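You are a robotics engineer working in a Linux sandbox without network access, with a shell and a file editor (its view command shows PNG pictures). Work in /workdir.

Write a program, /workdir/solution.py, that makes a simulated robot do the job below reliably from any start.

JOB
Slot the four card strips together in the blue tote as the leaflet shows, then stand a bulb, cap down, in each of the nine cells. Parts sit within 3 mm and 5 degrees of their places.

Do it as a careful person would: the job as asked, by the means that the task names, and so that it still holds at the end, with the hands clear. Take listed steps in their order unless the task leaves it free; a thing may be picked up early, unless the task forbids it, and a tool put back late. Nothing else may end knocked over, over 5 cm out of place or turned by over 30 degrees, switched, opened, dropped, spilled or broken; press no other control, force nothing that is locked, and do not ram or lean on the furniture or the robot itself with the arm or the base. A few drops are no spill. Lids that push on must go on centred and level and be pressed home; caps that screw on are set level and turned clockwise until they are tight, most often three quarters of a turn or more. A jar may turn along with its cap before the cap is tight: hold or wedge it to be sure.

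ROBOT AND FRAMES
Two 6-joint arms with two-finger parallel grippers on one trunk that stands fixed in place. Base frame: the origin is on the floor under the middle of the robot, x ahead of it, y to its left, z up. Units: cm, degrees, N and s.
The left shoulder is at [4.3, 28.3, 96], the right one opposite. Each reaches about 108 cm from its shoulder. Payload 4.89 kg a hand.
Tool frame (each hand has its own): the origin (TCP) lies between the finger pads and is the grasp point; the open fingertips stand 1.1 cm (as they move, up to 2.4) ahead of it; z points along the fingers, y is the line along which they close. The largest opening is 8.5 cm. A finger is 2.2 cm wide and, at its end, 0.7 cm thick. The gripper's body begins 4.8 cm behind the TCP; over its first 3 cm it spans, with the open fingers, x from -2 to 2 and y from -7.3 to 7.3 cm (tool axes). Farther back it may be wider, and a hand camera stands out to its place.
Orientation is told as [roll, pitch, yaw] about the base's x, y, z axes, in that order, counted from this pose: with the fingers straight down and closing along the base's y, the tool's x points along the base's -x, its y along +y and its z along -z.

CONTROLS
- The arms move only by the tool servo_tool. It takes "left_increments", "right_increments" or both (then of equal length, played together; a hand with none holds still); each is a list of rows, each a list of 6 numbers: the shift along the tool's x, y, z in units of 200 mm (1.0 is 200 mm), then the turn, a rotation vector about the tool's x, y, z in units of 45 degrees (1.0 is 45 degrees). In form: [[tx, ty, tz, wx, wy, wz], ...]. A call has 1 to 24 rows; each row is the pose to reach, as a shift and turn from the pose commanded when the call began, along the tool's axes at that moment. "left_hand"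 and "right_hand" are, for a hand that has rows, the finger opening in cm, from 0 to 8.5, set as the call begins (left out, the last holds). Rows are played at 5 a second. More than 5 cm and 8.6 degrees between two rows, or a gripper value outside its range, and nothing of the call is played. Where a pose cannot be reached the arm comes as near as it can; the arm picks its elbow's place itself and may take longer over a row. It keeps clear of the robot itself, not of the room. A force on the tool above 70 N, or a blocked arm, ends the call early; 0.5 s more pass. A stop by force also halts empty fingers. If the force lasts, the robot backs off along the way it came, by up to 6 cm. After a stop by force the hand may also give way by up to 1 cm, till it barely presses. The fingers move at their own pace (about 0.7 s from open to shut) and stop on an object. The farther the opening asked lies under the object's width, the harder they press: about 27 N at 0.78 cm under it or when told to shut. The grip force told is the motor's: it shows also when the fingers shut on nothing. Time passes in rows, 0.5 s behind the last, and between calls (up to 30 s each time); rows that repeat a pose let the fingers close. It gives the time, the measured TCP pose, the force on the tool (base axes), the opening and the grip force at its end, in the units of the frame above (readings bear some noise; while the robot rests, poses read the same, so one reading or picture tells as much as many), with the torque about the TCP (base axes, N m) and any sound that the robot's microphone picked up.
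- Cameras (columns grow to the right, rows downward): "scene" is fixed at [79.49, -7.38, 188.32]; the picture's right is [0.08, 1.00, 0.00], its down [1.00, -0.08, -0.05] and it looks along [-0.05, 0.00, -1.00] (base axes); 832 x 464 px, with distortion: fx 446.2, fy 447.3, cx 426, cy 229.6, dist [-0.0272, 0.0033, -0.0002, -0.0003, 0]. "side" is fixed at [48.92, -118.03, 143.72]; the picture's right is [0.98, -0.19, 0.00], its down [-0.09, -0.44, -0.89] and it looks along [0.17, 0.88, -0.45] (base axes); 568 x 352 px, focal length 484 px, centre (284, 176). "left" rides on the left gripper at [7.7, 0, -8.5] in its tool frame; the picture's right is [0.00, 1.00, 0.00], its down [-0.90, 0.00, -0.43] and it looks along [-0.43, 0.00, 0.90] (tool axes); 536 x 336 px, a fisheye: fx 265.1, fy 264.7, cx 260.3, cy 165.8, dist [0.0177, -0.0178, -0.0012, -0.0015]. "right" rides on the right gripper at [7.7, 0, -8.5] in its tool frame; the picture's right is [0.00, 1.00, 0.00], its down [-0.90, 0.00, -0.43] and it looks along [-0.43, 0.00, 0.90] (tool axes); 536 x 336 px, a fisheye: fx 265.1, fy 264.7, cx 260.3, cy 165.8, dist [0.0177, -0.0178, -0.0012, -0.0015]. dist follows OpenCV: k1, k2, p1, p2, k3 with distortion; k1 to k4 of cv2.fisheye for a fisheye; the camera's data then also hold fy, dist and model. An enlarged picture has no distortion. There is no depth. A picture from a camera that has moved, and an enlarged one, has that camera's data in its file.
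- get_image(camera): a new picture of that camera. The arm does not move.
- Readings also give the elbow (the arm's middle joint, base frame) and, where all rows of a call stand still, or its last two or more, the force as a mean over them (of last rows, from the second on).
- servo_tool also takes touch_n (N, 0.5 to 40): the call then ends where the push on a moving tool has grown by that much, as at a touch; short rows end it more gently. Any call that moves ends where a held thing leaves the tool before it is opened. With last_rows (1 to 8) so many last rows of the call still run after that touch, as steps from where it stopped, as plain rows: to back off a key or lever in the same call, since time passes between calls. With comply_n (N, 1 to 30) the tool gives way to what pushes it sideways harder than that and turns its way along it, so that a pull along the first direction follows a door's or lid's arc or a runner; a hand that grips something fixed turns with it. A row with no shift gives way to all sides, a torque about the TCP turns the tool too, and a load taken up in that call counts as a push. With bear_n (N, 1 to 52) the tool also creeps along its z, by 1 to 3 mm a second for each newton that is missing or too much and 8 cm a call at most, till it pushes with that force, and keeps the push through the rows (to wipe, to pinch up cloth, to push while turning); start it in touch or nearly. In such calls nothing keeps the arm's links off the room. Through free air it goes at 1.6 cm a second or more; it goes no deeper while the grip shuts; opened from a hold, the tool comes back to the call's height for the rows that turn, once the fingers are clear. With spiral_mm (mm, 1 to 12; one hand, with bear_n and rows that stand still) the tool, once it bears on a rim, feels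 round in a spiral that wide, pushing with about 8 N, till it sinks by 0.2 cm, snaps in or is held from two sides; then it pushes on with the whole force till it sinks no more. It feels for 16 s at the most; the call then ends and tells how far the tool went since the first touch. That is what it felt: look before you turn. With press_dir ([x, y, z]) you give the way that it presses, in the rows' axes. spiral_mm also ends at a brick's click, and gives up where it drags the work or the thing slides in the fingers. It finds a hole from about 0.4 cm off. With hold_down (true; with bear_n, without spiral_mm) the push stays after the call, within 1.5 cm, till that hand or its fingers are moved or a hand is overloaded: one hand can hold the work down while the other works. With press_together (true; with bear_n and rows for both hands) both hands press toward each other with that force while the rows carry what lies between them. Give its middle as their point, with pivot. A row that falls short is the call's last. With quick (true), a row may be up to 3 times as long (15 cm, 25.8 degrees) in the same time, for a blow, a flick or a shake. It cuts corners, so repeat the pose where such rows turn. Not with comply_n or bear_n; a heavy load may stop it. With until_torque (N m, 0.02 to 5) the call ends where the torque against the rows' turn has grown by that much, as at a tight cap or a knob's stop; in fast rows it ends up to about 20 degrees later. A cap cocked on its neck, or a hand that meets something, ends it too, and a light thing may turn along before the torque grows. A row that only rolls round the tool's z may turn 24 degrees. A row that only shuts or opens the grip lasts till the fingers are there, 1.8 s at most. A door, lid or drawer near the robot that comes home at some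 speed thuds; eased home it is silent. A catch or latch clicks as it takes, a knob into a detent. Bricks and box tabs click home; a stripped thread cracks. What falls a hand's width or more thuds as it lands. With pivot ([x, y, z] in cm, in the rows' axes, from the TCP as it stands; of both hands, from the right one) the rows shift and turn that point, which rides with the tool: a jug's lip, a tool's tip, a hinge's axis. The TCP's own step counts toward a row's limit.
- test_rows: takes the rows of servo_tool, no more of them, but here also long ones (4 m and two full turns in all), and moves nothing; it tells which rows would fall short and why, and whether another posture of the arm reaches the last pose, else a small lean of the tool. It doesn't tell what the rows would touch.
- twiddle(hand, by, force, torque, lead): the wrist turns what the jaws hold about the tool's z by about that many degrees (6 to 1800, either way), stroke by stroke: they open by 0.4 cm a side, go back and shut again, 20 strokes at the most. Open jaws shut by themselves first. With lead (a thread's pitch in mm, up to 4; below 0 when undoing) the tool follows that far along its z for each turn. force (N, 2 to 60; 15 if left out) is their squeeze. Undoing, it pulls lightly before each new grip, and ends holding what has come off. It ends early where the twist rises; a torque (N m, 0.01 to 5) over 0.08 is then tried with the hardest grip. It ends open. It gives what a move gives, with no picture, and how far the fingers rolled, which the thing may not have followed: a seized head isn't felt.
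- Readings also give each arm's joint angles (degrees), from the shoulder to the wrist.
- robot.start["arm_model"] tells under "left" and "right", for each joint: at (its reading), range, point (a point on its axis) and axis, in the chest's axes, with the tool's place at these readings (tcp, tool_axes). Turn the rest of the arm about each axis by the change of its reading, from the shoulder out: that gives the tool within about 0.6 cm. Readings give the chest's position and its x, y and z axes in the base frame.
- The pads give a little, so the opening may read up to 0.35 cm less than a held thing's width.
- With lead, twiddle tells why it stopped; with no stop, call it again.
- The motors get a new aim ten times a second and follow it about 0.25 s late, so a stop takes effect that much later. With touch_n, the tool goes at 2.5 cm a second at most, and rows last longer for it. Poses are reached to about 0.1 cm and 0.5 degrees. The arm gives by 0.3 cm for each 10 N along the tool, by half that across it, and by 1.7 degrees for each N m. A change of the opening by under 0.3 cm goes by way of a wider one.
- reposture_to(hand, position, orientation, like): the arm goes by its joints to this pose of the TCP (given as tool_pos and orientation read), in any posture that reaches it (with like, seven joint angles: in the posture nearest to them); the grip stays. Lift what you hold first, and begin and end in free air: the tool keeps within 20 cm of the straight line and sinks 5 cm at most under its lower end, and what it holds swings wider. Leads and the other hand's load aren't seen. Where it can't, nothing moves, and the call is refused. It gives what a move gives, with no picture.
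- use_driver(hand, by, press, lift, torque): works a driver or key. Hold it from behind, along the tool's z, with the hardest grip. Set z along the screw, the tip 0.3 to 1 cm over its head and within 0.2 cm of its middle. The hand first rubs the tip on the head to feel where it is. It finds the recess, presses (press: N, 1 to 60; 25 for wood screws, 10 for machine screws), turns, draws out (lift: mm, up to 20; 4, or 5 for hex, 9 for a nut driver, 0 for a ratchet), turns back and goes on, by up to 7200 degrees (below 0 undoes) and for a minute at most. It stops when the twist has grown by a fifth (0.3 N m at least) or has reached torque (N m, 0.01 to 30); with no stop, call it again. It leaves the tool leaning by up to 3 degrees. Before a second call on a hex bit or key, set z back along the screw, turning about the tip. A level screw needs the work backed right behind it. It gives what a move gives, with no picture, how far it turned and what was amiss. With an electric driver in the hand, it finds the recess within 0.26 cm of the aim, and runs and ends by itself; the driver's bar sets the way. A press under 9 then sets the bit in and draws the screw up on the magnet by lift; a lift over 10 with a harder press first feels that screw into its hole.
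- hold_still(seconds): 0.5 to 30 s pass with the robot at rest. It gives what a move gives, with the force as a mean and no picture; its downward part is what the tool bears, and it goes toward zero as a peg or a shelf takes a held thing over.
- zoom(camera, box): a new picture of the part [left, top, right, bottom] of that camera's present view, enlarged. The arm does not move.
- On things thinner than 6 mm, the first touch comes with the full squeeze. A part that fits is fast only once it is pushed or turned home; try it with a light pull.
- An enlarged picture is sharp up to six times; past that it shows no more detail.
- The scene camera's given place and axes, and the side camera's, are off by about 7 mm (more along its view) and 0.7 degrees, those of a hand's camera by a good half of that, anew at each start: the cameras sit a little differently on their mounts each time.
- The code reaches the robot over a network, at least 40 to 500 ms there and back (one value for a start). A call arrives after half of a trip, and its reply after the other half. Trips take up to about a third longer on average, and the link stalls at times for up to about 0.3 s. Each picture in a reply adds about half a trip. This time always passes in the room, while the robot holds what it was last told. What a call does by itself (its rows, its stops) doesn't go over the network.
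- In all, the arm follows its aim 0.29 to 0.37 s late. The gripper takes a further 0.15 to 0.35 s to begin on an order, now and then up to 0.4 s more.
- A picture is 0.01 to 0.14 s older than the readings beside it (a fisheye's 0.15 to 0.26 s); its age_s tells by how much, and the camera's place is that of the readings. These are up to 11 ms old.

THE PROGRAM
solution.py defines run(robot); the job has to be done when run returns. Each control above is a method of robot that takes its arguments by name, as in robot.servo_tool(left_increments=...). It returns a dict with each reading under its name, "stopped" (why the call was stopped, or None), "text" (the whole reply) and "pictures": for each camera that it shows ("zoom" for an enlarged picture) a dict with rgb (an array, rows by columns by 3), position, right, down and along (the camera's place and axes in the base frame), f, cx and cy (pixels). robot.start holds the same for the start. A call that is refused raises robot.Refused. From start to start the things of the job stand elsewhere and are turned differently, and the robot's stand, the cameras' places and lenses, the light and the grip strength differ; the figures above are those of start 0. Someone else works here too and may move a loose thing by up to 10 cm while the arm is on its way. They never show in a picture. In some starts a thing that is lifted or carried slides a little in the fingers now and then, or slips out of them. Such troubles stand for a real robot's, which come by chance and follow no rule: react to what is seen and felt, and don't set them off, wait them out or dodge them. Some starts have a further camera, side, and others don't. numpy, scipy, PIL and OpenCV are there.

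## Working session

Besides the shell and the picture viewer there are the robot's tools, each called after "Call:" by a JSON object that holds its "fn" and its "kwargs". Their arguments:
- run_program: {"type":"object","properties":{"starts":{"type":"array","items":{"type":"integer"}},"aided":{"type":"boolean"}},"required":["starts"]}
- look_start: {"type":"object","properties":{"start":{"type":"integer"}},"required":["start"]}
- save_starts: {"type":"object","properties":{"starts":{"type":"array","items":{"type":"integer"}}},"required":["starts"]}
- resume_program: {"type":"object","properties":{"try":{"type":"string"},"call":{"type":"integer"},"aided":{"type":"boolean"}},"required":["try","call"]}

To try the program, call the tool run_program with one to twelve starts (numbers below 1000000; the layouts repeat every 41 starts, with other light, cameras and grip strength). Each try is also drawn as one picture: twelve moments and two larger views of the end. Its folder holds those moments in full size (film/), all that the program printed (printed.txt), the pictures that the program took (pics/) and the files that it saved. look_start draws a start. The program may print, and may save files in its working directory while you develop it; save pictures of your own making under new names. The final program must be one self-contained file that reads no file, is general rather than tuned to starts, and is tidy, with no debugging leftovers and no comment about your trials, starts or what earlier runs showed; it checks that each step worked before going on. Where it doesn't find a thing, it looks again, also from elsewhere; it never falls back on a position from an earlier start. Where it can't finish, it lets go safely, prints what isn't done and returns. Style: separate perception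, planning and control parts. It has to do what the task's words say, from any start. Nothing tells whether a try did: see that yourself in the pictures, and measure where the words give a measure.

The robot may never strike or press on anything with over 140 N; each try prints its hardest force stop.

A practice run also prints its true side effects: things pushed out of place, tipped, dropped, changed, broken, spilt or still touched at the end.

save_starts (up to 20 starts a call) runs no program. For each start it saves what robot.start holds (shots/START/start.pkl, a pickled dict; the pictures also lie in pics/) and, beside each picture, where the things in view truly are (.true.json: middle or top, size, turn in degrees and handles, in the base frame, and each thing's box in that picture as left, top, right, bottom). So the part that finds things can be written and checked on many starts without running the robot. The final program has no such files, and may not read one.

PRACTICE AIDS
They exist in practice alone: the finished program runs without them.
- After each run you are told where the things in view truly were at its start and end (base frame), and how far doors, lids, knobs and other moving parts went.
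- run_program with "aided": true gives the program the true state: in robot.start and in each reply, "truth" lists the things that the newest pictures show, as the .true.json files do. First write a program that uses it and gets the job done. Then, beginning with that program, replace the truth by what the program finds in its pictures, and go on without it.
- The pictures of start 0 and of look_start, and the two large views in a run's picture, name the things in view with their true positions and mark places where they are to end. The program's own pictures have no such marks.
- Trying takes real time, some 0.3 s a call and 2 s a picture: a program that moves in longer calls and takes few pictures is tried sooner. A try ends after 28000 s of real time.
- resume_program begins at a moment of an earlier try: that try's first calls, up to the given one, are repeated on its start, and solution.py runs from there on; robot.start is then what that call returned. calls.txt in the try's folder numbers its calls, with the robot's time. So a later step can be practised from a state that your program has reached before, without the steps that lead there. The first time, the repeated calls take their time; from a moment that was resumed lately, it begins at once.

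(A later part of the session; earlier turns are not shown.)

```bash
cd /workdir; cat src/a_*.py src/b_*.py src/c_*.py
```

```text
"""Slot four card strips together in the blue tote, then stand a bulb in each of its nine cells.

The file has five parts: geometry, the models of the things, perception, planning and control,
followed by the job that ties them together. Lengths are in cm, angles in degrees, and poses are
4 x 4 matrices in the robot's base frame.
"""
import collections
import copy
import itertools

import cv2
import numpy as np
from scipy import ndimage
from scipy.spatial.transform import Rotation

TABLE = 74.0
HANDS = ('left', 'right')


# ======================================================================================
# Geometry
# ======================================================================================

X, Y, Z = np.eye(3)


def unit(v):
    v = np.asarray(v, float)
    return v / np.maximum(np.linalg.norm(v, axis=-1, keepdims=True), 1e-9)


def frame(rotation, position):
    """The pose, or the stack of poses, with these rotation matrices and positions."""
    rotation, position = np.asarray(rotation, float), np.asarray(position, float)
    pose = np.zeros(np.broadcast_shapes(rotation.shape[:-2], position.shape[:-1]) + (4, 4))
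    pose[..., :3, :3], pose[..., :3, 3], pose[..., 3, 3] = rotation, position, 1
    return pose


def shift(vector):
    return frame(np.eye(3), vector)


def turn(axis, degrees):
    vector = np.asarray(degrees, float)[..., None] * axis
    rotation = Rotation.from_rotvec(vector.reshape(-1, 3), degrees=True).as_matrix()
    return frame(rotation.reshape(vector.shape + (3,)), np.zeros(3))


def twist(step):
    """The pose of six numbers: a shift and a rotation vector."""
    step = np.asarray(step, float)
    return frame(Rotation.from_rotvec(step[..., 3:], degrees=True).as_matrix(), step[..., :3])


def untwist(pose):
    rotation = Rotation.from_matrix(pose[..., :3, :3]).as_rotvec(degrees=True)
    return np.concatenate([pose[..., :3, 3], rotation], -1)


def inverse(pose):
    back = np.swapaxes(pose[..., :3, :3], -1, -2)
    return frame(back, -(back @ pose[..., :3, 3:])[..., 0])


def apply(pose, points):
    """Points (n, 3) of a pose's own frame, in the frame that the pose is told in."""
    return np.asarray(points, float) @ np.swapaxes(pose[..., :3, :3], -1, -2) + pose[..., None, :3, 3]


def place(pose):
    return pose[..., :3, 3]


def standing(x, y, yaw=0.0, z=TABLE):
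    return shift([x, y, z]) @ turn(Z, yaw)


def heading(pose):
    return np.degrees(np.arctan2(pose[1, 0], pose[0, 0]))


def angle(a, b):
    return np.degrees(np.arccos(np.clip(np.sum(unit(a) * unit(b), -1), -1, 1)))


def gap(a, b):
    """The distance between the places of two poses."""
    return np.linalg.norm(place(a) - place(b), axis=-1)


def is_near(a, b, distance, degrees):
    """Whether two poses agree in their places and in the directions of their z axes."""
    return gap(a, b) < distance and angle(a[:3, 2], b[:3, 2]) < degrees


def pointing(direction, position):
    """A pose, or a stack of them, whose z axis points in this direction."""
    z = unit(direction)
    x = unit(np.cross(np.where(np.abs(z[..., 2:]) < 0.9, Z, Y), z))
    return frame(np.stack([x, np.cross(z, x), z], -1), position)


def circle(count):
    angles = np.linspace(0, 2 * np.pi, count, endpoint=False)
    return np.stack([np.cos(angles), np.sin(angles), 0 * angles], -1)


def between(a, b, steps):
    """Poses on the straight way from a to b, without a."""
    return a @ twist(np.outer(np.arange(1, steps + 1) / steps, untwist(inverse(a) @ b)))


class Solids:
    """Boxes (pose, half sizes) and balls (x, y, z, radius) that take up room and block sight."""

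    def __init__(self, boxes=(), balls=()):
        self.boxes = list(boxes)
        self.balls = np.reshape(np.asarray(balls, float), (-1, 4))

    def __add__(self, other):
        return Solids(self.boxes + other.boxes, np.vstack([self.balls, other.balls]))

    def moved(self, pose):
        return Solids([(pose @ at, half) for at, half in self.boxes],
                      np.c_[apply(pose, self.balls[:, :3]), self.balls[:, 3]])

    def distance(self, points, limit=10.0):
        """How far each point lies from the nearest solid (below zero inside), up to a limit."""
        flat = points.reshape(-1, 3)
        limits = np.broadcast_to(limit, points.shape[:-1]).ravel()
        nearest = limits.astype(float)
        low, high = (flat - limits[:, None]).T.copy(), (flat + limits[:, None]).T.copy()

        def near(centre, span):
            index = np.flatnonzero((low[2] < centre[2] + span[2]) & (high[2] > centre[2] - span[2]))
            for k in (0, 1):
                index = index[(low[k, index] < centre[k] + span[k]) & (high[k, index] > centre[k] - span[k])]
            return index

        for at, half in self.boxes:
            index = near(place(at), np.abs(at[:3, :3]) @ half)
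            if len(index):
                out = np.abs((flat[index] - place(at)) @ at[:3, :3]) - half
                away = np.linalg.norm(np.maximum(out, 0), axis=1) + np.minimum(out.max(1), 0)
                nearest[index] = np.minimum(nearest[index], away)
        for ball in self.balls:
            index = near(ball[:3], ball[[3, 3, 3]])
            if len(index):
                nearest[index] = np.minimum(nearest[index], np.linalg.norm(flat[index] - ball[:3], axis=1) - ball[3])
        return nearest.reshape(points.shape[:-1])

    def hide(self, points, eye, margin=0.1, skip=0.15):
        """Which points an eye cannot see. What lies within `skip` of a point does not hide it."""
        length = np.linalg.norm(eye - points, axis=1)
        ray = (eye - points) / length[:, None]
        hidden = np.zeros(len(points), bool)
        for at, half in self.boxes:
            start, way = (points - place(at)) @ at[:3, :3], ray @ at[:3, :3]
            way = np.where(np.abs(way) < 1e-9, 1e-9, way)
            first, second = (-half - margin - start) / way, (half + margin - start) / way
            enter, leave = np.minimum(first, second).max(1), np.maximum(first, second).min(1)
            hidden |= (enter < leave) & (enter > skip) & (enter < length)
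        if len(self.balls):
            offset = self.balls[None, :, :3] - points[:, None]
            along = np.einsum('ijk,ik->ij', offset, ray)
            aside = np.einsum('ijk,ijk->ij', offset, offset) - along ** 2
            hidden |= np.any((aside < (self.balls[:, 3] + margin) ** 2) & (along > skip)
                             & (along < length[:, None] - 3), axis=1)
        return hidden


def box(low, high):
    low, high = np.array(low, float), np.array(high, float)
    return shift((low + high) / 2), (high - low) / 2


# ======================================================================================
# Models of the things
#
# Each has a pose, the solids that it takes up, and an outline: points on the edges that an
# eye sees, their outward normals, and the mix of red, green and blue that falls off there.
# ======================================================================================

REDNESS = np.array([1.0, 0.0, 0.0])
BLUENESS = np.array([0.0, -1.0, 1.0])
BRIGHT_BLUE = np.array([0.0, 0.0, 1.0])
NOT_GREEN = np.array([1.0, -1.0, 0.0])
OWN_COLOUR = np.zeros(3)  # in place of a mix: the colour changes from the thing's own to any other


def edge(start, end, outward, eye, colour, spacing=0.6):
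    """The outline of one straight edge, as rows of point, normal and colour."""
    start, end = np.asarray(start, float), np.asarray(end, float)
    count = max(1, round(np.linalg.norm(end - start) / spacing))
    points = start + np.outer((np.arange(count) + 0.5) / count, end - start)
    normals = unit(np.cross(end - start, points - eye))
    normals *= np.sign(normals @ outward)[:, None]
    return np.c_[points, normals, np.tile(colour, (count, 1))]


def ring(centre, radius, sign, eye, colour):
    """The outline of a level ring's outer (+1) or inner (-1) edge, where its wall is in sight."""
    out = circle(20)
    points = centre + radius * out
    normals = unit(np.cross(np.cross(Z, out), points - eye))
    normals *= np.sign(sign * np.sum(normals * out, 1))[:, None]
    rows = np.c_[points, normals, np.tile(colour, (len(out), 1))]
    return rows[np.sum(sign * out * unit(eye - points), 1) > 0.02]


def rectangle(half_x, half_y, z=0.0, count=6):
    """Points on the border of a level rectangle."""
    along, ones = np.linspace(-1, 1, count + 2)[1:-1], np.ones(count)
    border = np.vstack([np.c_[along, ones], np.c_[along, -ones], np.c_[ones, along], np.c_[-ones, along]])
    return np.c_[border * [half_x, half_y], np.full(len(border), z)]


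def is_blue(rgb):
    return np.clip((rgb[..., 2] - rgb[..., :2].max(-1)) / (rgb[..., 2] + 0.05) / 0.1 - 1.2, 0, 1)


def is_green(rgb):
    return np.clip((rgb[..., 1] - rgb[..., 0]) / (rgb[..., 1] + 0.03) / 0.12 - 1.2, 0, 1) * (1 - is_blue(rgb))


def is_plain(rgb):
    """Neither the table's green nor the tote's blue."""
    return 1 - is_green(rgb) - is_blue(rgb)


def is_dark(rgb):
    return is_plain(rgb) * np.clip((0.5 - rgb[..., 0]) / 0.1, 0, 1)


def is_light(rgb):
    return is_plain(rgb) - is_dark(rgb)


def warmth(rgb):
    return (rgb[..., 0] - rgb[..., 2]) / (rgb[..., 0] + 0.03)


def is_brown(rgb):
    return np.clip((warmth(rgb) - 0.25) / 0.12, 0, 1) * np.clip(rgb[..., 0] / 0.1 - 2, 0, 1)


def is_wood(rgb):
    return np.clip((warmth(rgb) - 0.15) / 0.12, 0, 1) * np.clip(rgb[..., 0] / 0.1 - 2, 0, 1)


def is_white(rgb):
    return is_plain(rgb) * np.clip((rgb[..., 0] - 0.3) / 0.12, 0, 1) * np.clip((0.39 - warmth(rgb)) / 0.12, 0, 1)


def paleness(rgb):
    return rgb.min(-1)


class Thing:
    SHADED = False  # whether parts of it may look darker than what lies behind them

    def __init__(self, pose):
        self.pose = pose

    def at(self, pose):
        """The same thing in another pose."""
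        other = copy.copy(self)
        other.pose = pose
        return other

    def solids(self):
        return self.shape().moved(self.pose)


class Tray(Thing):
    """A tray with three by three sockets for bulbs. Its origin is the middle of its underside."""
    CELLS = list(itertools.product((-1, 0, 1), repeat=2))

    def socket(self, cell, height):
        return np.array([cell[0] * self.PITCH[0], cell[1] * self.PITCH[1], height])

    def seat(self, cell):
        """The pose of a bulb that stands in a cell's socket."""
        return self.pose @ shift(self.socket(cell, self.FLOOR + Bulb.FOOT))

    def covers(self, point):
        return np.all(np.abs(apply(inverse(self.pose), [point])[0, :2]) < self.HALF)

    def sides(self):
        """For each side: its outward direction and distance, its own direction and half length."""
        return [(sign * out, self.HALF[k], along, self.HALF[1 - k])
                for k, (out, along) in enumerate([(X, Y), (Y, X)]) for sign in (1, -1)]

    def socket_outlines(self, eye, colour):
        return [ring(self.socket(cell, self.SOCKET_TOP), radius, sign, eye, colour)
                for cell in self.CELLS for radius, sign in zip(self.SOCKET_RADII, (-1, 1))]

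    def socket_boxes(self):
        corner = np.array([self.SOCKET_RADII[1], self.SOCKET_RADII[1], 0]) * 0.93
        return [box(self.socket(cell, 0) - corner, self.socket(cell, self.SOCKET_TOP) + corner)
                for cell in self.CELLS]


class Tote(Tray):
    HALF, HEIGHT, WALL, FLOOR = (12.4, 11.5), 5.6, 0.37, 0.4
    PITCH, SOCKET_TOP, SOCKET_RADII = (8.0, 7.4), 2.62, (1.385, 1.74)
    GROOVES = list(itertools.product(('white', 'brown'), (-1, 1)))

    def pattern(self):
        inside = np.vstack([rectangle(10.4, 9.5, 4), rectangle(5, 5, 2, 2)])
        return [(inside, is_blue, 1), (rectangle(14.9, 14, 4), is_blue, -1)]

    def walls(self):
        boxes = []
        for out, distance, along, half in self.sides():
            middle = out * (distance - self.WALL / 2) + Z * self.HEIGHT / 2
            boxes.append((shift(middle), np.abs(out) * self.WALL / 2 + along * half + Z * self.HEIGHT / 2))
        return boxes

    def shape(self):
        floor = box([-self.HALF[0], -self.HALF[1], 0], [*self.HALF, self.FLOOR])
        return Solids(self.walls() + [floor] + self.socket_boxes())

    def outline(self, eye, coarse):
        rows = []
        for out, distance, along, half in self.sides():
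            ends = np.outer([-1, 1], along) * (half - 0.7) + out * distance
            top = ends + Z * self.HEIGHT
            if eye @ out < distance:
                rows.append(edge(*top, out + Z, eye, BLUENESS))
                if not coarse and eye @ out < distance - 2:
                    rows.append(edge(*(top - out * self.WALL), -out, eye, BRIGHT_BLUE))
            else:
                rows.append(edge(*ends, out - Z, eye, BLUENESS, 0.6 if coarse else 2.0))
                if not coarse and eye @ out > distance + 2:
                    rows.append(edge(*top, out, eye, BRIGHT_BLUE))
        if not coarse:
            rings = np.vstack(self.socket_outlines(eye, BRIGHT_BLUE))
            rows.append(rings[~Solids(self.walls()).hide(rings[:, :3], eye)])
        return np.vstack(rows)

    def groove(self, key):
        """The pose of a strip that is home in one of the two pairs of grooves for its colour."""
        colour, side = key
        height = self.FLOOR + Strip.HEIGHT / 2
        if colour == 'white':
            return self.pose @ shift([0, side * self.PITCH[1] / 2, height])
        return self.pose @ shift([side * self.PITCH[0] / 2, 0, height]) @ turn(Z, 90)


class Carrier(Tray):
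    HALF, FLOOR = (10.8, 10.8), 0.6
    PITCH, SOCKET_TOP, SOCKET_RADII = (8.0, 8.0), 2.8, (1.42, 1.97)

    def pattern(self):
        inside = np.vstack([rectangle(9.6, 9.6), rectangle(4, 4, 0, 3)])
        return [(inside, is_dark, 1), (rectangle(12.2, 12.2), is_plain, -1)]

    def shape(self):
        return Solids([box([-self.HALF[0], -self.HALF[1], 0], [*self.HALF, self.FLOOR])] + self.socket_boxes())

    def outline(self, eye, coarse):
        rows = []
        for out, distance, along, half in self.sides():
            ends = np.outer([-1, 1], along) * (half - 0.5) + out * distance
            far = eye @ out < distance
            rows.append(edge(*(ends + Z * self.FLOOR * far), out + (Z if far else -Z), eye, NOT_GREEN,
                             0.6 if coarse else 1.5))
        return np.vstack(rows if coarse else rows + self.socket_outlines(eye, REDNESS))


class Strip(Thing):
    """A card strip, x along it and z up as it stands in the tote: a white one has its two slots
    in the top edge, a brown one in the bottom edge."""
    HEIGHT, THICK, SLOT_DEPTH, SLOT_WIDTH = 6.6, 0.3, 3.4, 0.42
    KINDS = {'white': (23.8, 4.0, 1), 'brown': (22.0, 3.7, -1)}

    def __init__(self, colour, pose, stray=False):
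        super().__init__(pose)
        self.colour, self.stray = colour, stray
        self.length, self.slot, self.slot_side = self.KINDS[colour]
        self.half = np.array([self.length, self.THICK, self.HEIGHT]) / 2
        self.measure = is_white if colour == 'white' else is_brown
< truncated lines 385-413 >
...middle, s in itertools.product((-self.slot, self.slot), (-1, 1)):
                wall = (middle + s * self.SLOT_WIDTH / 2) * X
                pieces.append((wall + (z - self.SLOT_DEPTH + 0.5) * up, wall + (z - 0.9) * up, -s * X))
        return pieces

    def outline(self, eye, coarse):
        face = Y * np.sign(eye[1])
        near = face * self.half[1]
        edge_on = abs(eye[1]) < 0.04 * np.linalg.norm(eye)
        rows = [np.zeros((0, 9))]
        for start, end, out in self.borders(coarse):
            spacing = 0.35 if out[0] else 0.7
            in_slot = out[0] and abs(start[0]) < self.half[0]
            sight = eye - (start + end) / 2
            if in_slot and abs(sight[0]) > 0.6 * abs(sight[1]):
                continue
            colour = REDNESS if edge_on or (out[2] > 0 and unit(sight)[2] > 0.2) else OWN_COLOUR
            if sight @ out > 0:
                rows.append(edge(start - near, end - near, out - face, eye, colour, spacing))
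                if edge_on or (out[2] > 0 and not coarse and sight @ out > abs(sight[1])):
                    rows.append(edge(start + near, end + near, face - out * 0.1, eye, colour, spacing))
            elif not edge_on:
                rows.append(edge(start + near, end + near, out + face, eye, colour, spacing))
        return np.vstack(rows)


class Bulb(Thing):
    """A bulb. Its origin is the middle of the globe, and z points away from the cap."""
    RADIUS, FOOT = 2.41, 6.35
    SHADED = True
    PROFILE = np.array([(2.24, -0.87), (1.96, -1.6), (1.6, -2.4), (1.37, -3.2), (1.27, -3.9), (1.29, -5.4),
                        (1.26, -5.53), (1.14, -5.69), (0.88, -5.79)])

    def __init__(self, pose, sure=True):
        super().__init__(pose)
        self.sure = sure

    def balls(self):
        return np.array([[0, 0, 0, self.RADIUS], [0, 0, -2.0, 1.7], [0, 0, -3.6, 1.34], [0, 0, -5.05, 1.3]])

    def shape(self):
        return Solids(balls=self.balls())

    def lean(self):
        return angle(self.pose[:3, 2], Z)

    def globe_outline(self, eye, count=48):
        distance = np.linalg.norm(eye)
        sine = self.RADIUS / distance
        toward = pointing(eye, np.zeros(3))
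        normals = apply(toward, circle(count) * np.sqrt(1 - sine ** 2) + sine * Z)
        return np.c_[normals * self.RADIUS, normals, np.tile(REDNESS, (count, 1))]

    def stem_outline(self, eye):
        lengths = np.r_[0, np.cumsum(np.linalg.norm(np.diff(self.PROFILE, axis=0), axis=1))]
        along = np.r_[np.arange(0, lengths[-4], 0.25), np.arange(lengths[-4], lengths[-1], 0.07)]
        radius, height = (np.interp(along, lengths, column) for column in self.PROFILE.T)
        slope = ndimage.gaussian_filter1d(np.gradient(np.c_[radius, height], along, axis=0), 1.5, axis=0)
        out, up = unit(slope[:, ::-1] * [-1, 1]).T
        aside = max(np.hypot(eye[0], eye[1]), 1e-6)
        cosine = (out * radius + up * (height - eye[2])) / np.maximum(out * aside, 1e-6)
        rows = []
        for sign in (1, -1):
            bearing = np.arctan2(eye[1], eye[0]) + sign * np.arccos(np.clip(cosine, -1, 1))
            way = np.c_[np.cos(bearing), np.sin(bearing)]
            rows.append(np.c_[way * radius[:, None], height, way * out[:, None], up,
                              np.tile(REDNESS, (len(way), 1))][np.abs(cosine) < 1])
        rows = np.vstack(rows)
        return rows[~Solids(balls=self.balls()[:2]).hide(rows[:, :3], eye, margin=0.08, skip=1.0)]

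    def outline(self, eye, coarse):
        globe = self.globe_outline(eye)
        return np.vstack([globe[globe[:, 2] > self.PROFILE[0, 1]], self.stem_outline(eye)])


class Globe(Bulb):
    """A bulb whose cap is yet to be found."""

    def outline(self, eye, coarse):
        return self.globe_outline(eye)


class Holder(Thing):
    """The wooden stand of the strips, x along the strips."""
    PITCH, FLOOR = 5.0, 0.8

    def pattern(self):
        inside = np.vstack([rectangle(4, 8.5, 1), rectangle(1, 5, 2, 3)])
        return [(inside, is_wood, 1), (rectangle(15, 13, 3), is_plain, -0.6), (rectangle(6.2, 10.7, 0.8), is_wood, -0.4)]

    def slots(self):
        """The poses of strips that stand in it."""
        return self.pose @ shift([[0, k * self.PITCH, self.FLOOR + Strip.HEIGHT / 2] for k in (-1.5, -0.5, 0.5, 1.5)])

    def shape(self):
        return Solids([box([-5, -9.5, 0], [5, 9.5, self.FLOOR]), box([-2.2, -9.5, 0], [2.2, 9.5, 2.6])])

    def outline(self, eye, coarse):
        sides = [(s * out, distance, along * half) for s in (-1, 1)
                 for out, distance, along, half in ((X, 5, Y, 9.3), (Y, 9.5, X, 4.8))]
        return np.vstack([edge(out * distance - half + Z * self.FLOOR, out * distance + half + Z * self.FLOOR,
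                               out + Z * (eye @ out < distance), eye, REDNESS) for out, distance, half in sides])


class Leaflet(Thing):
    """The leaning leaflet. Its origin is the middle of its lower edge, and x points behind it."""
    WIDTH, HEIGHT, LEAN = 42.0, 29.7, 26.0

    def pattern(self):
        sheet = turn(Y, self.LEAN - 90) @ shift(X * self.HEIGHT / 2)
        inside, outside = (rectangle(self.HEIGHT / 2 + step, self.WIDTH / 2 + step, count=8) for step in (-1.2, 2))
        return [(apply(sheet, inside), is_light, 1), (apply(sheet, outside), is_light, -1)]

    def shape(self):
        sheet, half = box([0, -self.WIDTH / 2, 0], [1, self.WIDTH / 2, self.HEIGHT])
        return Solids([(turn(Y, self.LEAN) @ sheet, half),
                       box([9, -self.WIDTH / 2, 0], [19, self.WIDTH / 2, 18])])

    def outline(self, eye, coarse):
        up, side = turn(Y, self.LEAN)[:3, 2] * self.HEIGHT, Y * self.WIDTH / 2
        return np.vstack([edge(-side, side, -X - Z, eye, REDNESS, 1.5), edge(up - side, up + side, up, eye, REDNESS, 1.5),
                          edge(side, side + up, Y, eye, REDNESS, 1.5), edge(-side, up - side, -Y, eye, REDNESS, 1.5)])


# ======================================================================================
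# Perception: pictures, and fitting outlines to them
# ======================================================================================

BLOOM = 0.3  # pixels by which blur makes a bright thing look larger


def sample(image, pixels):
    flat = pixels.reshape(-1, 2).astype(np.float32)
    rows = np.pad(flat, ((0, -len(flat) % 1024), (0, 0))).reshape(-1, 1024, 2)
    found = cv2.remap(image, rows, None, cv2.INTER_LINEAR, borderMode=cv2.BORDER_REPLICATE)
    return found.reshape((-1,) + image.shape[2:])[:len(flat)].reshape(pixels.shape[:-1] + image.shape[2:])


class View:
    """A picture with its camera. `mount` is the camera's correction, shared by all its pictures."""

    def __init__(self, picture, mount):
        self.rgb = cv2.GaussianBlur(np.asarray(picture['rgb'], np.float32) / 255, (0, 0), 0.6)
        table = self.rgb[::4, ::4, 1][is_green(self.rgb[::4, ::4]) > 0.9]
        if len(table) > 100:
            self.rgb *= 0.62 / np.median(table)
        self.measures = {}
        self.size = np.array(self.rgb.shape[1::-1])
        u, _, vt = np.linalg.svd(np.c_[picture['right'], picture['down'], picture['along']])
        self.given = frame(u @ vt, picture['position'])
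        self.mount = mount
        self.focal = np.array([picture['f'], picture.get('fy') or picture['f']])
        self.centre = np.array([picture['cx'], picture['cy']]) - 0.5
        self.distortion = picture.get('dist')
        self.fisheye = picture.get('model') == 'fisheye'
        self.blockers = Solids()

    @property
    def pose(self):
        return self.given @ twist(self.mount)

    def project(self, points):
        pose = self.pose
        x, y, z = np.moveaxis((np.asarray(points, float) - place(pose)) @ pose[:3, :3], -1, 0)
        k = self.distortion
        if self.fisheye:
            radius = np.maximum(np.hypot(x, y), 1e-9)
            theta = np.arctan2(radius, z)
            t = np.minimum(theta, 1.4) ** 2
            scale = theta * (1 + t * (k[0] + t * (k[1] + t * (k[2] + t * k[3])))) / radius
            u, v = x * scale, y * scale
        else:
            u, v = x / np.maximum(z, 1e-3), y / np.maximum(z, 1e-3)
            if k is not None:
                t = np.minimum(u * u + v * v, 4)
                scale = 1 + t * (k[0] + t * (k[1] + t * k[4]))
                u, v = (u * scale + 2 * k[2] * u * v + k[3] * (t + 2 * u * u),
                        v * scale + k[2] * (t + 2 * v * v) + 2 * k[3] * u * v)
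        return np.stack([u, v], -1) * self.focal + self.centre

    def within(self, pixels):
        inside = np.all((pixels > 2) & (pixels < self.size - 3), axis=-1)
        if self.fisheye:
            inside &= np.linalg.norm(pixels - self.centre, axis=-1) < 1.03 * self.focal[0]
        return inside

    def shows(self, points):
        """Which points fall within the picture."""
        return self.within(self.project(points))

    def colours(self, points):
        return sample(self.rgb, self.project(points))

    def likeness(self, measure, points):
        """A measure of colour at these points; nan outside the picture."""
        if measure not in self.measures:
            self.measures[measure] = measure(self.rgb).astype(np.float32)
        pixels = self.project(points)
        return np.where(self.within(pixels), sample(self.measures[measure], pixels), np.nan)

    def without(self, solids):
        """This view with what the solids and the arms cover counted as uncertain in every measure."""
        solids, mask = solids + self.blockers, np.zeros(self.rgb.shape[:2], np.uint8)
        lattice = np.array(list(itertools.product(np.linspace(-1, 1, 5), repeat=3)))
        for at, half in solids.boxes:
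            points = apply(at, lattice * half)
            points = points[angle(points - place(self.pose), self.pose[:3, 2]) < 75]
            if len(points):
                cv2.fillConvexPoly(mask, cv2.convexHull(self.project(points).round().astype(np.int32)), 1)
        for centre, radius in zip(solids.balls[:, :3], solids.balls[:, 3]):
            if (centre - place(self.pose)) @ self.pose[:3, 2] > 2 * radius:
                cv2.circle(mask, self.project(centre).round().astype(int).tolist(), int(radius / self.pixel(centre)), 1, -1)
        other = copy.copy(self)
        other.measures = {measure: np.where(mask, 0.3 * measure(self.rgb), measure(self.rgb)).astype(np.float32)
                          for measure in (is_white, is_brown)}
        return other

    def pixel(self, points):
        """The size of a pixel at these points."""
        return np.linalg.norm(points - place(self.pose), axis=-1) / self.focal[0]


def visible_outline(thing, view, blockers, coarse):
    eye = place(view.pose)
    rows = thing.outline(apply(inverse(thing.pose), [eye])[0], coarse)
    points, normals = apply(thing.pose, rows[:, :3]), rows[:, 3:6] @ thing.pose[:3, :3].T
    seen = view.shows(points) & ~(view.blockers + blockers).hide(points, eye)
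    return points[seen], normals[seen], rows[seen, 6:]


def find_edges(view, points, normals, colours, reach, any_step):
    """How far along each normal the colour falls off most steeply (nan where it does not).

    With `any_step`, a change of colour the other way counts too, though less."""
    pixel = view.pixel(points)
    step = np.maximum(reach / 12, 0.3 * pixel)
    ticks, rows = np.arange(-17, 18), np.arange(len(points))
    seen = view.colours(points[:, None] + (step[:, None] * ticks)[..., None] * normals[:, None])
    departure = np.linalg.norm(seen - seen[:, :3].mean(1, keepdims=True), axis=2)
    profile = np.where(colours.any(1)[:, None], np.einsum('ijk,ik->ij', seen, colours), -departure)
    fall, change = (-5 * ndimage.gaussian_filter1d(values, 1.6, axis=1, order=1, mode='nearest') for values in (profile, seen))
    weight = np.exp(-0.5 * (ticks / 10) ** 2)
    if any_step:
        weight = weight * np.where(fall > 0, 1.0, 0.6)
        fall = np.linalg.norm(change - 0.6 * change.mean(2, keepdims=True), axis=2)
    peaks = (fall >= np.roll(fall, 1, 1)) & (fall >= np.roll(fall, -1, 1)) & (np.abs(ticks) < 14)
    best = np.argmax(fall * peaks * weight, axis=1).clip(1, len(ticks) - 2)
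    before, top, after = (fall[rows, best + k] for k in (-1, 0, 1))
    finer = np.clip(0.5 * (before - after) / np.minimum(before - 2 * top + after, -1e-6), -1, 1)
    bloom = BLOOM * pixel * np.clip(change[rows, best].mean(1) / np.maximum(top, 1e-6) * 2, -1, 1)
    return np.where((top > 0.025) & (top >= before) & (top >= after), (ticks[best] + finer) * step - bloom, np.nan)


def fit(thing, views, spread, reaches, blockers=None, mounts=(), mount_spread=None):
    """Move a thing so that its outline meets the edges in the views.

    `spread` tells how far the pose may be off, along and about the thing's own axes; `reaches` tells
    how far edges are sought in each round. The camera corrections in `mounts` are refined as well.
    Returns the share of the visible outline that lies on an edge in the end."""
    blockers = blockers or Solids()
    origin, start = thing.pose, [mount.copy() for mount in mounts]
    prior = 1 / np.maximum(np.concatenate([spread] + [mount_spread] * len(mounts)), 1e-4) ** 2

    def slopes(pose, points, normals):
        lever = np.cross(points - place(pose), normals) @ pose[:3, :3]
        return np.c_[normals @ pose[:3, :3], np.radians(lever)]

    support = 0.0
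    for reach in reaches:
        rows, offsets, pixels = [], [], []
        for view in views:
            points, normals, colours = visible_outline(thing, view, blockers, reach > 0.45)
            if len(points):
                rows.append(np.hstack([slopes(thing.pose, points, normals)] + [
                    -slopes(view.pose, points, normals) * (view.mount is mount) for mount in mounts]))
                offsets.append(find_edges(view, points, normals, colours, reach, thing.SHADED and reach <= 0.15))
                pixels.append(view.pixel(points))
        if not rows:
            return 0.0
        rows, offsets, pixels = np.vstack(rows), np.concatenate(offsets), np.concatenate(pixels)
        found = ~np.isnan(offsets)
        if found.sum() < 8:
            return 0.0
        rows, offsets, pixels = rows[found], offsets[found], pixels[found]
        noise = np.maximum(0.7 * pixels + 0.01, reach / 6)
        gone = np.concatenate([untwist(inverse(origin) @ thing.pose)] + [m - s for m, s in zip(mounts, start)])
        step = np.zeros(len(gone))
        for slack in (4, 3, 2, 1.5, 1, 1):
            weights = 1 / (1 + ((offsets - rows @ step) / (slack * noise)) ** 2) ** 2 / (2 * noise) ** 2
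            step = np.linalg.solve(rows.T * weights @ rows + np.diag(prior), rows.T * weights @ offsets - prior * gone)
        thing.pose = thing.pose @ twist(step[:6])
        for k, mount in enumerate(mounts):
            mount += step[6 * k + 6:6 * k + 12]
        support = np.sum(np.abs(offsets - rows @ step) < pixels + 0.04) / len(found)
    return support
```

```bash
cd /workdir; sed -n 200,242p src/b_models.py; cat src/d_finding.py
```

```text
    KINDS = {'white': (23.8, 4.0, 1), 'brown': (22.0, 3.7, -1)}

    def __init__(self, colour, pose, stray=False):
        super().__init__(pose)
        self.colour, self.stray = colour, stray
        self.length, self.slot, self.slot_side = self.KINDS[colour]
        self.half = np.array([self.length, self.THICK, self.HEIGHT]) / 2
        self.measure = is_white if colour == 'white' else is_brown

    def shape(self):
        return Solids([box(-self.half, self.half)])

    def pattern(self):
        x, z = self.half[0], self.half[2]
        inside = np.vstack([rectangle(x - 0.6, z - 0.6, count=4), rectangle(x - 5, 0.9, count=2)])
        outside = rectangle(x + 0.8, z + 0.8, count=4)
        return [(inside[:, [0, 2, 1]], self.measure, 1), (outside[:, [0, 2, 1]], self.measure, -1)]

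    def balls(self):
        xs = np.linspace(0.3 - self.half[0], self.half[0] - 0.3, 17)
        return np.array([[x, 0, z, 0.3] for x in xs for z in (-3.0, -1.5, 0, 1.5, 3.0)])

    def grid(self, spacing):
        """Points all over its middle plane."""
        xs, zs = (np.linspace(-half, half, round(2 * half / spacing) + 1) for half in self.half[::2])
        return np.array([[x, 0, z] for x in xs for z in zs])

    def borders(self, coarse):
        """The straight pieces of the cut border, as start, end and outward direction."""
        x, z, up = self.half[0] - 0.2, self.half[2], self.slot_side * Z
        pieces = [(-x * X - z * up, x * X - z * up, -up)]
        pieces += [(s * self.half[0] * X - (z - 0.3) * Z, s * self.half[0] * X + (z - 0.3) * Z, s * X)
                   for s in (-1, 1)]
        stops = [-x, -self.slot - 0.6, -self.slot + 0.6, self.slot - 0.6, self.slot + 0.6, x]
        pieces += [(a * X + z * up, b * X + z * up, up) for a, b in zip(stops[::2], stops[1::2])]
        if not coarse:
            for middle, s in itertools.product((-self.slot, self.slot), (-1, 1)):
                wall = (middle + s * self.SLOT_WIDTH / 2) * X
                pieces.append((wall + (z - self.SLOT_DEPTH + 0.5) * up, wall + (z - 0.9) * up, -s * X))
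        return pieces

    def outline(self, eye, coarse):
        face = Y * np.sign(eye[1])
# ======================================================================================
# Perception: finding things
# ======================================================================================

WORKSPACE = np.array([[44, -68], [122, 68]])


def table_grid(step, z, low=WORKSPACE[0], high=WORKSPACE[1]):
    xs, ys = np.meshgrid(np.arange(low[0], high[0], step), np.arange(low[1], high[1], step))
    return np.c_[xs.ravel(), ys.ravel(), np.full(xs.size, z)]


def match(thing, poses, views):
    """How well the thing's pattern of colours meets the views in each of the poses; 1 at best."""
    score = np.zeros(len(poses))
    for points, measure, weight in thing.pattern():
        found = np.hstack([view.likeness(measure, apply(poses, points)) for view in views])
        seen = np.sum(~np.isnan(found), axis=1)
        unseen = np.maximum(0.6 * len(points) - seen, 0)
        score += weight * (np.nansum(found, axis=1) + 0.5 * unseen) / (seen + unseen)
    return score


def best_apart(poses, scores, count, distance, turned=360.0):
    """The indices of the best poses that differ from each other."""
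    chosen, left = [], np.argsort(-scores)
    while len(left) and len(chosen) < count:
        chosen.append(left[0])
        one, rest = poses[left[0]], poses[left]
        alike = np.minimum(*(np.abs(rest[:, :3, k] @ one[:3, k]) for k in (0, 1))) > np.cos(np.radians(min(turned, 180)))
        left = left[(gap(rest, one) > distance) | ~alike]
    return chosen


def climb(score, pose, spread, rounds=6, tries=60):
    """Improve a pose by trying ever smaller steps at random."""
    chance = np.random.default_rng(0)
    for scale in 0.7 ** np.arange(rounds):
        poses = pose @ twist(np.vstack([np.zeros(6), chance.normal(size=(tries, 6)) * spread * scale]))
        scores = score(poses)
        pose = poses[np.argmax(scores)]
    return pose, scores.max()


def flat(distance, degrees):
    """The spread of a thing that stands flat on the table."""
    return np.array([distance, distance, 0, 0, 0, degrees])


def find_standing(thing, views, yaws):
    """Search the table for a thing. Returns it in its likeliest pose, or None."""
    points, measure, _ = thing.pattern()[0]
    spots = table_grid(2.0, TABLE)
    probes = spots[:, None] + points[::3] * [0.5, 0.5, 1]
    promise = sum(np.nan_to_num(view.likeness(measure, probes)).mean(1) for view in views)
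    spots = spots[promise >= 0.4 * promise.max()]
    poses = (shift(spots)[:, None] @ turn(Z, np.array(yaws))).reshape(-1, 4, 4)
    best = best_apart(poses, match(thing, poses, views), 4, 6.0, 25.0)
    pose, score = max((climb(lambda tried: match(thing, tried, views), poses[k], flat(1.2, 6)) for k in best),
                      key=lambda found: found[1])
    return thing.at(pose) if score > 0.42 else None


def find_tote(views):
    """The tote is nearly square, so its outline has to tell which side is the longer one."""
    rough = find_standing(Tote(None), views, range(-45, 45, 10))
    if rough is None:
        return None
    totes = [rough.at(rough.pose @ turn(Z, yaw)) for yaw in (0, 90)]
    supports = [fit(tote, views, flat(2, 5), (2, 1, 0.5, 0.5)) for tote in totes]
    return totes[np.argmax(supports)]


def calibrate(tote, views, scene, mounts):
    """Fit the tote and the cameras' mounts together. Returns whether all pictures agree."""
    for mount in mounts.values():
        mount[:] = 0
    hands = [mounts[hand] for hand in HANDS]
    fit(tote, views, flat(3, 3), (2.5, 1.5, 1, 0.5), mounts=hands, mount_spread=[0.3] * 6)
    fit(tote, views, flat(1, 1), (0.4, 0.25, 0.15, 0.1), mounts=hands, mount_spread=[0.4] * 6)
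    seeming, _ = climb(lambda poses: match(tote, poses, [scene]), tote.pose, flat(1.5, 0.5))
    best, most = np.zeros(6), 0.0
    for guess in np.vstack([np.zeros(3), circle(6)]):
        scene.mount[:] = [*(place(tote.pose - seeming) + guess) @ scene.given[:3, :3], 0, 0, 0]
        support = fit(tote, [scene], flat(0, 0), (1, 0.5, 0.3, 0.2), mounts=[scene.mount], mount_spread=[0.7, 0.7, 1.2] + [0.7] * 3)
        if support > most + 0.02:
            best, most = scene.mount.copy(), support
    scene.mount[:] = best
    return len(views) > 3 and all(fit(tote, [view], flat(0, 0), (0.15,)) > 0.6 for view in views)


def find_holder(views):
    """The holder, with its outline fitted; or None."""
    rough = find_standing(Holder(None), views, range(-90, 90, 15))
    if rough is None:
        return None
    holders = [rough.at(rough.pose @ shift(0.8 * offset)) for offset in np.vstack([np.zeros(3), circle(4)])]
    return max(holders, key=lambda holder: fit(holder, views, flat(1, 4), (1.0, 0.6, 0.4, 0.2)))


def find_spots(view):
    """Places that lie well within the table's edges."""
    grid = table_grid(2.0, TABLE)
    green = grid[view.likeness(is_green, grid) > 0.9]
    if len(green) < 3:
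        return green
    hull = cv2.convexHull(green[:, :2].astype(np.float32))
    return grid[[cv2.pointPolygonTest(hull, (x, y), True) > 9 for x, y, _ in grid]]


# ---- strips

def seen_colours(points, views, blockers, measure=None):
    """The colours, or a measure of them, at points: one row a view, nan where a point is not in sight."""
    rows = []
    for view in views:
        hidden = ~view.shows(points) | (view.blockers + blockers).hide(points, place(view.pose))
        rows.append(np.where(hidden[:, None], np.nan, view.likeness(measure, points)[:, None] if measure else view.colours(points)))
    return np.array(rows)


def known_mean(values):
    return np.nanmean(values) if np.any(~np.isnan(values)) else 0.0


def colour_share(strip, views, blockers):
    """How much of what shows of a strip has the colour of its kind. Views that face it count most."""
    points = apply(strip.pose, strip.pattern()[0][0])
    shares = seen_colours(points, views, blockers, strip.measure)[..., 0]
    facing = np.abs([unit(place(view.pose) - points) @ strip.pose[:3, 1] for view in views]) ** 2 + 0.002
    return np.nansum(shares * facing) / max(facing[~np.isnan(shares)].sum(), 1e-6)


def slot_contrast(strip, views, blockers):
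    """How much the colour in the slots differs from that of the card on both sides of them."""
    slots = np.array([[x, 0, strip.slot_side * z] for x in (-strip.slot, strip.slot) for z in (0.7, 1.3, 1.9, 2.5)])
    left, slot, right = (seen_colours(apply(strip.pose, slots + aside * X), views, blockers) for aside in (-0.8, 0, 0.8))
    return known_mean(np.linalg.norm(slot - (left + right) / 2, axis=-1) - np.linalg.norm(left - right, axis=-1) / 2)


def right_way_up(strip, views, blockers):
    """The strip, turned over if its slots show on the other side."""
    over = strip.at(strip.pose @ turn(X, 180))
    return over if slot_contrast(over, views, blockers) > slot_contrast(strip, views, blockers) + 0.02 else strip


def settle_strip(strip, views, blockers, spread):
    """Fit a strip from several starts along its length. Returns the best, and how sure it is."""
    tries = [strip.at(strip.pose @ shift(along * X)) for along in (0, -1.3, 1.3)]
    supports = [fit(tried, views, spread, (1.0, 0.6, 0.3, 0.2), blockers) for tried in tries]
    best = right_way_up(tries[np.argmax(supports)], views, blockers)
    support = fit(best, views, spread, (0.5, 0.3, 0.2, 0.12), blockers)
    return best, support * min(colour_share(best, views, blockers) / 0.6, 1)


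def align_holder(holder, views):
    """The holder, shifted so that its slots lie under the strips' bright top edges. The strips hide its own ends."""
    tops = np.array([[x, y, Strip.HEIGHT / 2] for y in (0, -0.5, 0.5) for x in np.r_[-10:-5.5, 6:10.5]])
    poses = holder.pose @ shift(np.outer(np.arange(-2.4, 2.45, 0.05), Y))
    points = np.array([apply(holder.at(pose).slots(), tops) for pose in poses])
    reds = np.array([view.colours(points)[..., 0] * view.shows(points) for view in views]).reshape(len(views), len(poses), 4, 3, -1)
    ridges = np.maximum(reds[..., 0, :] - reds[..., 1:, :].max(-2), 0).mean((0, 2, 3))
    return holder.at(poses[np.argmax(ridges)]) if ridges.max() > 2.5 * np.median(ridges) + 0.003 else holder


def find_racked_strips(views, world):
    """The missing strips that stand in the holder."""
    missing, found = world.missing_strips(), []
    slots = [slot for slot in world.holder.slots() if all(gap(slot, strip.pose) > 2 for strip in world.strips)]
    for slot in slots if missing else ():
        blockers = sum((Strip('white', other).solids() for other in slots if other is not slot), world.solids())
        found.append(max((settle_strip(Strip(colour, slot), views, blockers, [1, 1, 0.1, 1, 0.2, 3]) for colour in missing),
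                         key=lambda one: one[1]))
    found.sort(key=lambda one: -one[1])
    return [strip for colour, count in missing.items()
            for strip in [strip for strip, sureness in found if strip.colour == colour and sureness > 0.6][:count]]


def stray_patches(colour, view, world):
    """Places where a picture shows a strip's colour that no known thing accounts for."""
    grid = table_grid(2.0, TABLE + 2)
    grid = grid[np.linalg.norm(grid[:, None, :2] - world.spots[::3, :2], axis=2).min(1, initial=99) < 9]
    probes = grid[:, None] + np.vstack([circle(6) * 2, circle(8) * 4])
    scores = np.nan_to_num(view.without(world.known_colours()).likeness(Strip(colour, None).measure, probes)).mean(1)
    return [grid[k] for k in best_apart(shift(grid), scores, 3, 18.0) if scores[k] > 0.3]


def strip_match(strip, poses, views):
    """Like `match`, but each view counts by how much of the strip's face it sees."""
    weights = np.array([np.abs(np.sum(poses[:, :3, 1] * unit(place(view.pose) - place(poses)), -1))
                        * view.shows(place(poses)) for view in views])
    return np.sum(weights * [match(strip, poses, [view]) for view in views], axis=0) / (weights.sum(0) + 0.4)


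def find_stray_strip(colour, middle, views, world):
    """A strip that lies or leans in any way near a place; or None."""
    strip, fixed = Strip(colour, None, stray=True), world.solids()
    masked = [view.without(world.known_colours()) for view in views]
    centres = np.vstack([table_grid(1.5, TABLE + z, middle[:2] - 16, middle[:2] + 16) for z in np.arange(0.2, 10, 1.4)])
    probes = centres[:, None] + np.vstack([np.zeros(3), np.eye(3), -np.eye(3)]) * 1.5
    promise = np.mean([np.nan_to_num(view.likeness(strip.measure, probes), nan=0.3).mean(1) for view in masked], axis=0)
    turns = np.array([turn(Z, yaw) @ turn(Y, pitch) @ turn(X, roll) for yaw in range(0, 180, 10)
                      for pitch in (-14, 0, 14) for roll in (-60, -30, 0, 30, 60, 90)])
    poses = (shift(centres[np.argsort(-promise)[:450]])[:, None] @ turns).reshape(-1, 4, 4)
    corners = np.array(list(itertools.product((-1, 1), (0,), (-1, 1)))) * strip.half
    poses = poses[apply(poses, corners)[..., 2].min(1) > TABLE - 1.5]

    def score(tried):
        depth = np.maximum(-fixed.distance(apply(tried, strip.balls()[::4, :3]), 0.5), 0).max(1)
        return strip_match(strip, tried, masked) - 0.15 * depth

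    scores = np.concatenate([strip_match(strip, part, masked) for part in np.array_split(poses, 12)])
    rough = sorted((climb(score, poses[k], [1.5, 0.8, 0.8, 12, 4, 4], 10, 100) for k in best_apart(poses, scores, 12, 2.5, 20.0)),
                   key=lambda one: -one[1])
    poses, scores = (np.array(column) for column in zip(*rough))
    found = [settle_strip(strip.at(poses[k]), views, fixed, [1.5, 1, 1, 10, 4, 4]) for k in best_apart(poses, scores, 5, 1.0, 8.0)]
    found = [(one, sureness) for one, sureness in found if strip_match(strip, one.pose[None], masked)[0] > 0.1
             and np.mean(world.things().distance(apply(one.pose, one.balls()[:, :3])) < 0) < 0.2]
    best, sureness = max(found, key=lambda one: one[1], default=(None, 0))
    return best if sureness > 0.55 else None


def is_home(strip, views, blockers):
    """Whether a strip is seen in this very pose."""
    seen = strip.at(strip.pose)
    support = fit(seen, views, [0.1, 0.1, 1, 0.5, 3, 0.3], (1.0, 0.5, 0.25, 0.12), blockers)
    rise = np.abs(apply(inverse(strip.pose) @ seen.pose, np.outer([-1, 1], X) * strip.half[0])[:, 2]).max()
    return support > 0.5 and rise < 0.3 and colour_share(seen, views, blockers) > 0.35


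# ---- bulbs

def roundness(view, centres, count):
    """How well a pale ball of a globe's size stands out at each centre, from 0 to 1; nan if unseen."""
    facing = pointing(centres - place(view.pose), centres)
    core, inner, outer = (view.likeness(paleness, apply(facing, circle(count) * Bulb.RADIUS * share))
                          for share in (0.4, 0.78, 1.22))
    inner = np.minimum(core, inner)
    return np.mean(np.clip((inner - outer) / (inner + 0.05) / 0.35, 0, 1) * np.clip(inner / 0.1 - 2.2, 0, 1), axis=1)


def search_globes(views, low, high, blockers):
    """The centres of globes between two corners of the table, the surest first."""
    centres = np.vstack([table_grid(0.45, TABLE + z, low, high) for z in (2.45, 3.2, 4.2, 5.3, 6.37, 6.97)])
    pale = np.array([view.likeness(paleness, centres) for view in views])
    centres = centres[np.sum(pale > 0.28, axis=0) >= np.maximum(0.5 * np.sum(~np.isnan(pale), axis=0), 1)]
    centres = centres[blockers.distance(centres, 2.0) > 1.2]
    if len(centres):
        centres = centres[np.any([roundness(view, centres, 4) > 0.65 for view in views], axis=0)]
    if not len(centres):
        return []
    scores = np.array([np.where((view.blockers + blockers).hide(centres, place(view.pose), 0.7), np.nan,
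                                roundness(view, centres, 16)) for view in views])
    counts = np.sum(~np.isnan(scores), axis=0) + 0.5
    found, free = [], np.ones(len(centres), bool)
    while True:
        totals = free * (np.nansum(scores, axis=0) + 0.15) / counts
        best = np.argmax(totals)
        if totals[best] < 0.62:
            return found
        found.append(centres[best])
        free &= np.linalg.norm(centres - centres[best], axis=1) > 4.2
        for view, row in zip(views, scores):
            eye = place(view.pose)
            if row[best] > 0.4:
                row[np.linalg.norm(np.cross(centres - eye, unit(centres[best] - eye)), axis=1) < 1.5] *= 0.3


def find_axis(centre, views, others):
    """The direction from a bulb's cap to its globe: the stem shows there, and the cap rests on something."""
    leans, azimuths = (np.radians(grid.reshape(-1, 1)) for grid in np.meshgrid(np.arange(0, 160, 4.0), np.arange(0, 360, 6.0)))
    axes = bearings(azimuths[:, 0])[0] * np.sin(leans) + np.cos(leans) * Z
    stem = Bulb(None).balls()[1:]
    gaps = (others.distance(centre + stem[:, 2:3] * axes[:, None], 4.0) - stem[:, 3]).min(1)
    likely = np.argsort(np.abs(gaps))[:700]
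    axes, scores = axes[likely], -3 * np.abs(gaps[likely]) * len(views)
    depths, across = (grid.reshape(-1, 1) for grid in np.meshgrid(np.arange(1.5, 5.3, 0.75), (-0.9, 0, 0.9)))
    for view in views:
        eye = place(view.pose)
        normal = np.cross(axes, unit(centre - eye))
        points = centre - depths * axes[:, None] + across * unit(normal)[:, None]
        hidden = (view.blockers + others).hide(points.reshape(-1, 3), eye, 0, 0.8).reshape(points.shape[:-1])
        beside = np.linalg.norm(np.cross(unit(points - eye), centre - eye), axis=-1) > Bulb.RADIUS + 0.25
        votes = np.nan_to_num(view.likeness(is_white, points) - 0.4) * beside * ~hidden
        scores += votes.sum(1) * np.linalg.norm(normal, axis=1)
    return axes[np.argmax(scores)]


def showing(views, point):
    """The views that have a point in sight."""
    return [view for view in views if view.shows(point) and not view.blockers.hide(point[None], place(view.pose))[0]]


def upright_bulb(centre, world):
    """The bulb, if a globe at this place stands on its cap in a socket or freely; else None."""
    for tray in filter(None, (world.tote, world.carrier)):
        for cell in tray.CELLS:
            seat = place(tray.seat(cell))
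            if np.linalg.norm((centre - seat)[:2]) < 0.6 and abs(centre[2] - seat[2]) < 0.4:
                return Bulb(pointing(centre - seat + Z * Bulb.FOOT, [*centre[:2], seat[2]]))
    floor = TABLE + (Carrier.FLOOR if world.carrier and world.carrier.covers(centre) else 0)
    props = sum((thing.solids() for thing in (world.tote, world.holder, *world.strips) if thing), Solids())
    if abs(centre[2] - floor - Bulb.FOOT) < 0.65 and props.distance(centre[None])[0] > Bulb.RADIUS + 0.15:
        return Bulb(shift([*centre[:2], floor + Bulb.FOOT]))
    return None


def find_bulbs(views, world, low=WORKSPACE[0], high=WORKSPACE[1]):
    """The bulbs between two corners of the table, loose or in the tote."""
    fixed = world.solids(bulbs=False)
    globes = [Globe(shift(centre)) for centre in search_globes(views, low, high, world.leaflet_solids())]
    bulbs = []
    for globe in globes:
        others = fixed + Solids(balls=[[*place(other.pose), Bulb.RADIUS] for other in globes if other is not globe])
        seen = showing(views, place(globe.pose))
        if fit(globe, seen, [1, 1, 1, 0, 0, 0], (0.8, 0.4, 0.2, 0.15), others) < 0.5:
            continue
        bulb = upright_bulb(place(globe.pose), world)
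        if bulb is None:
            bulb = Bulb(pointing(find_axis(place(globe.pose), seen, others), place(globe.pose)))
            fit(bulb, seen, [0.1, 0.1, 0.1, 1, 5, 0], (0.5, 0.3, 0.15), others)
        sights = np.array([place(view.pose) - place(bulb.pose) for view in seen])
        bulb.sure = bulb.lean() < 5 and angle(sights[:, None], sights).max() > 14
        bulbs.append(bulb)
    return bulbs


# ---- checks at work

def still_there(thing, views, blockers):
    """Whether a thing is where it is thought to be. If so, its pose is refined."""
    if isinstance(thing, Strip):
        seen = thing.at(thing.pose)
        good = fit(seen, views, [0.2, 0.2, 0.15, 0.5, 0.3, 1.0], (0.6, 0.3, 0.15, 0.1), blockers) > 0.45
        good = good and colour_share(seen, views, blockers) > 0.3
    elif isinstance(thing, Holder):
        seen = thing.at(thing.pose)
        good = fit(seen, views, flat(0.02, 0.1), (0.4, 0.2), blockers) > 0.5
    else:
        seen = Globe(shift(place(thing.pose)))
        good = fit(seen, views, [0.5, 0.5, 0.12, 0, 0, 0], (0.8, 0.4, 0.2, 0.1), blockers) > 0.55
        seen.pose = frame(thing.pose[:3, :3], place(seen.pose))
    if good and gap(seen.pose, thing.pose) < 0.8:
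        thing.pose = seen.pose
        return True
    return False


def refit_held(thing, tool, views, blockers):
    """Fit a held thing, which may have slid or swung between the pads. Returns it and its support."""
    closing = np.abs(tool[:3, 1] @ thing.pose[:3, :3])
    spread = np.r_[1.3 - 1.2 * closing, 2 + 7 * closing]
    if isinstance(thing, Bulb):
        spread[5] = 0
    elif closing[1] > 0.9:
        spread[[1, 3, 5]] = 0.05, 0.7, 0.5
    pad = tool @ shift(Z)
    best, most = thing, 0.0
    for swing in (0, 10, -10, 22, -22, 38, -38, 55, -55, 75, -75):
        tried = thing.at(pad @ turn(Y, swing) @ inverse(pad) @ thing.pose)
        support = fit(tried, views, spread, (1.2, 0.7, 0.4, 0.25, 0.15, 0.1), blockers)
        if support > most + 0.03:
            best, most = tried, support
        if most > 0.78:
            break
    return right_way_up(best, views, blockers) if isinstance(best, Strip) else best, most
```

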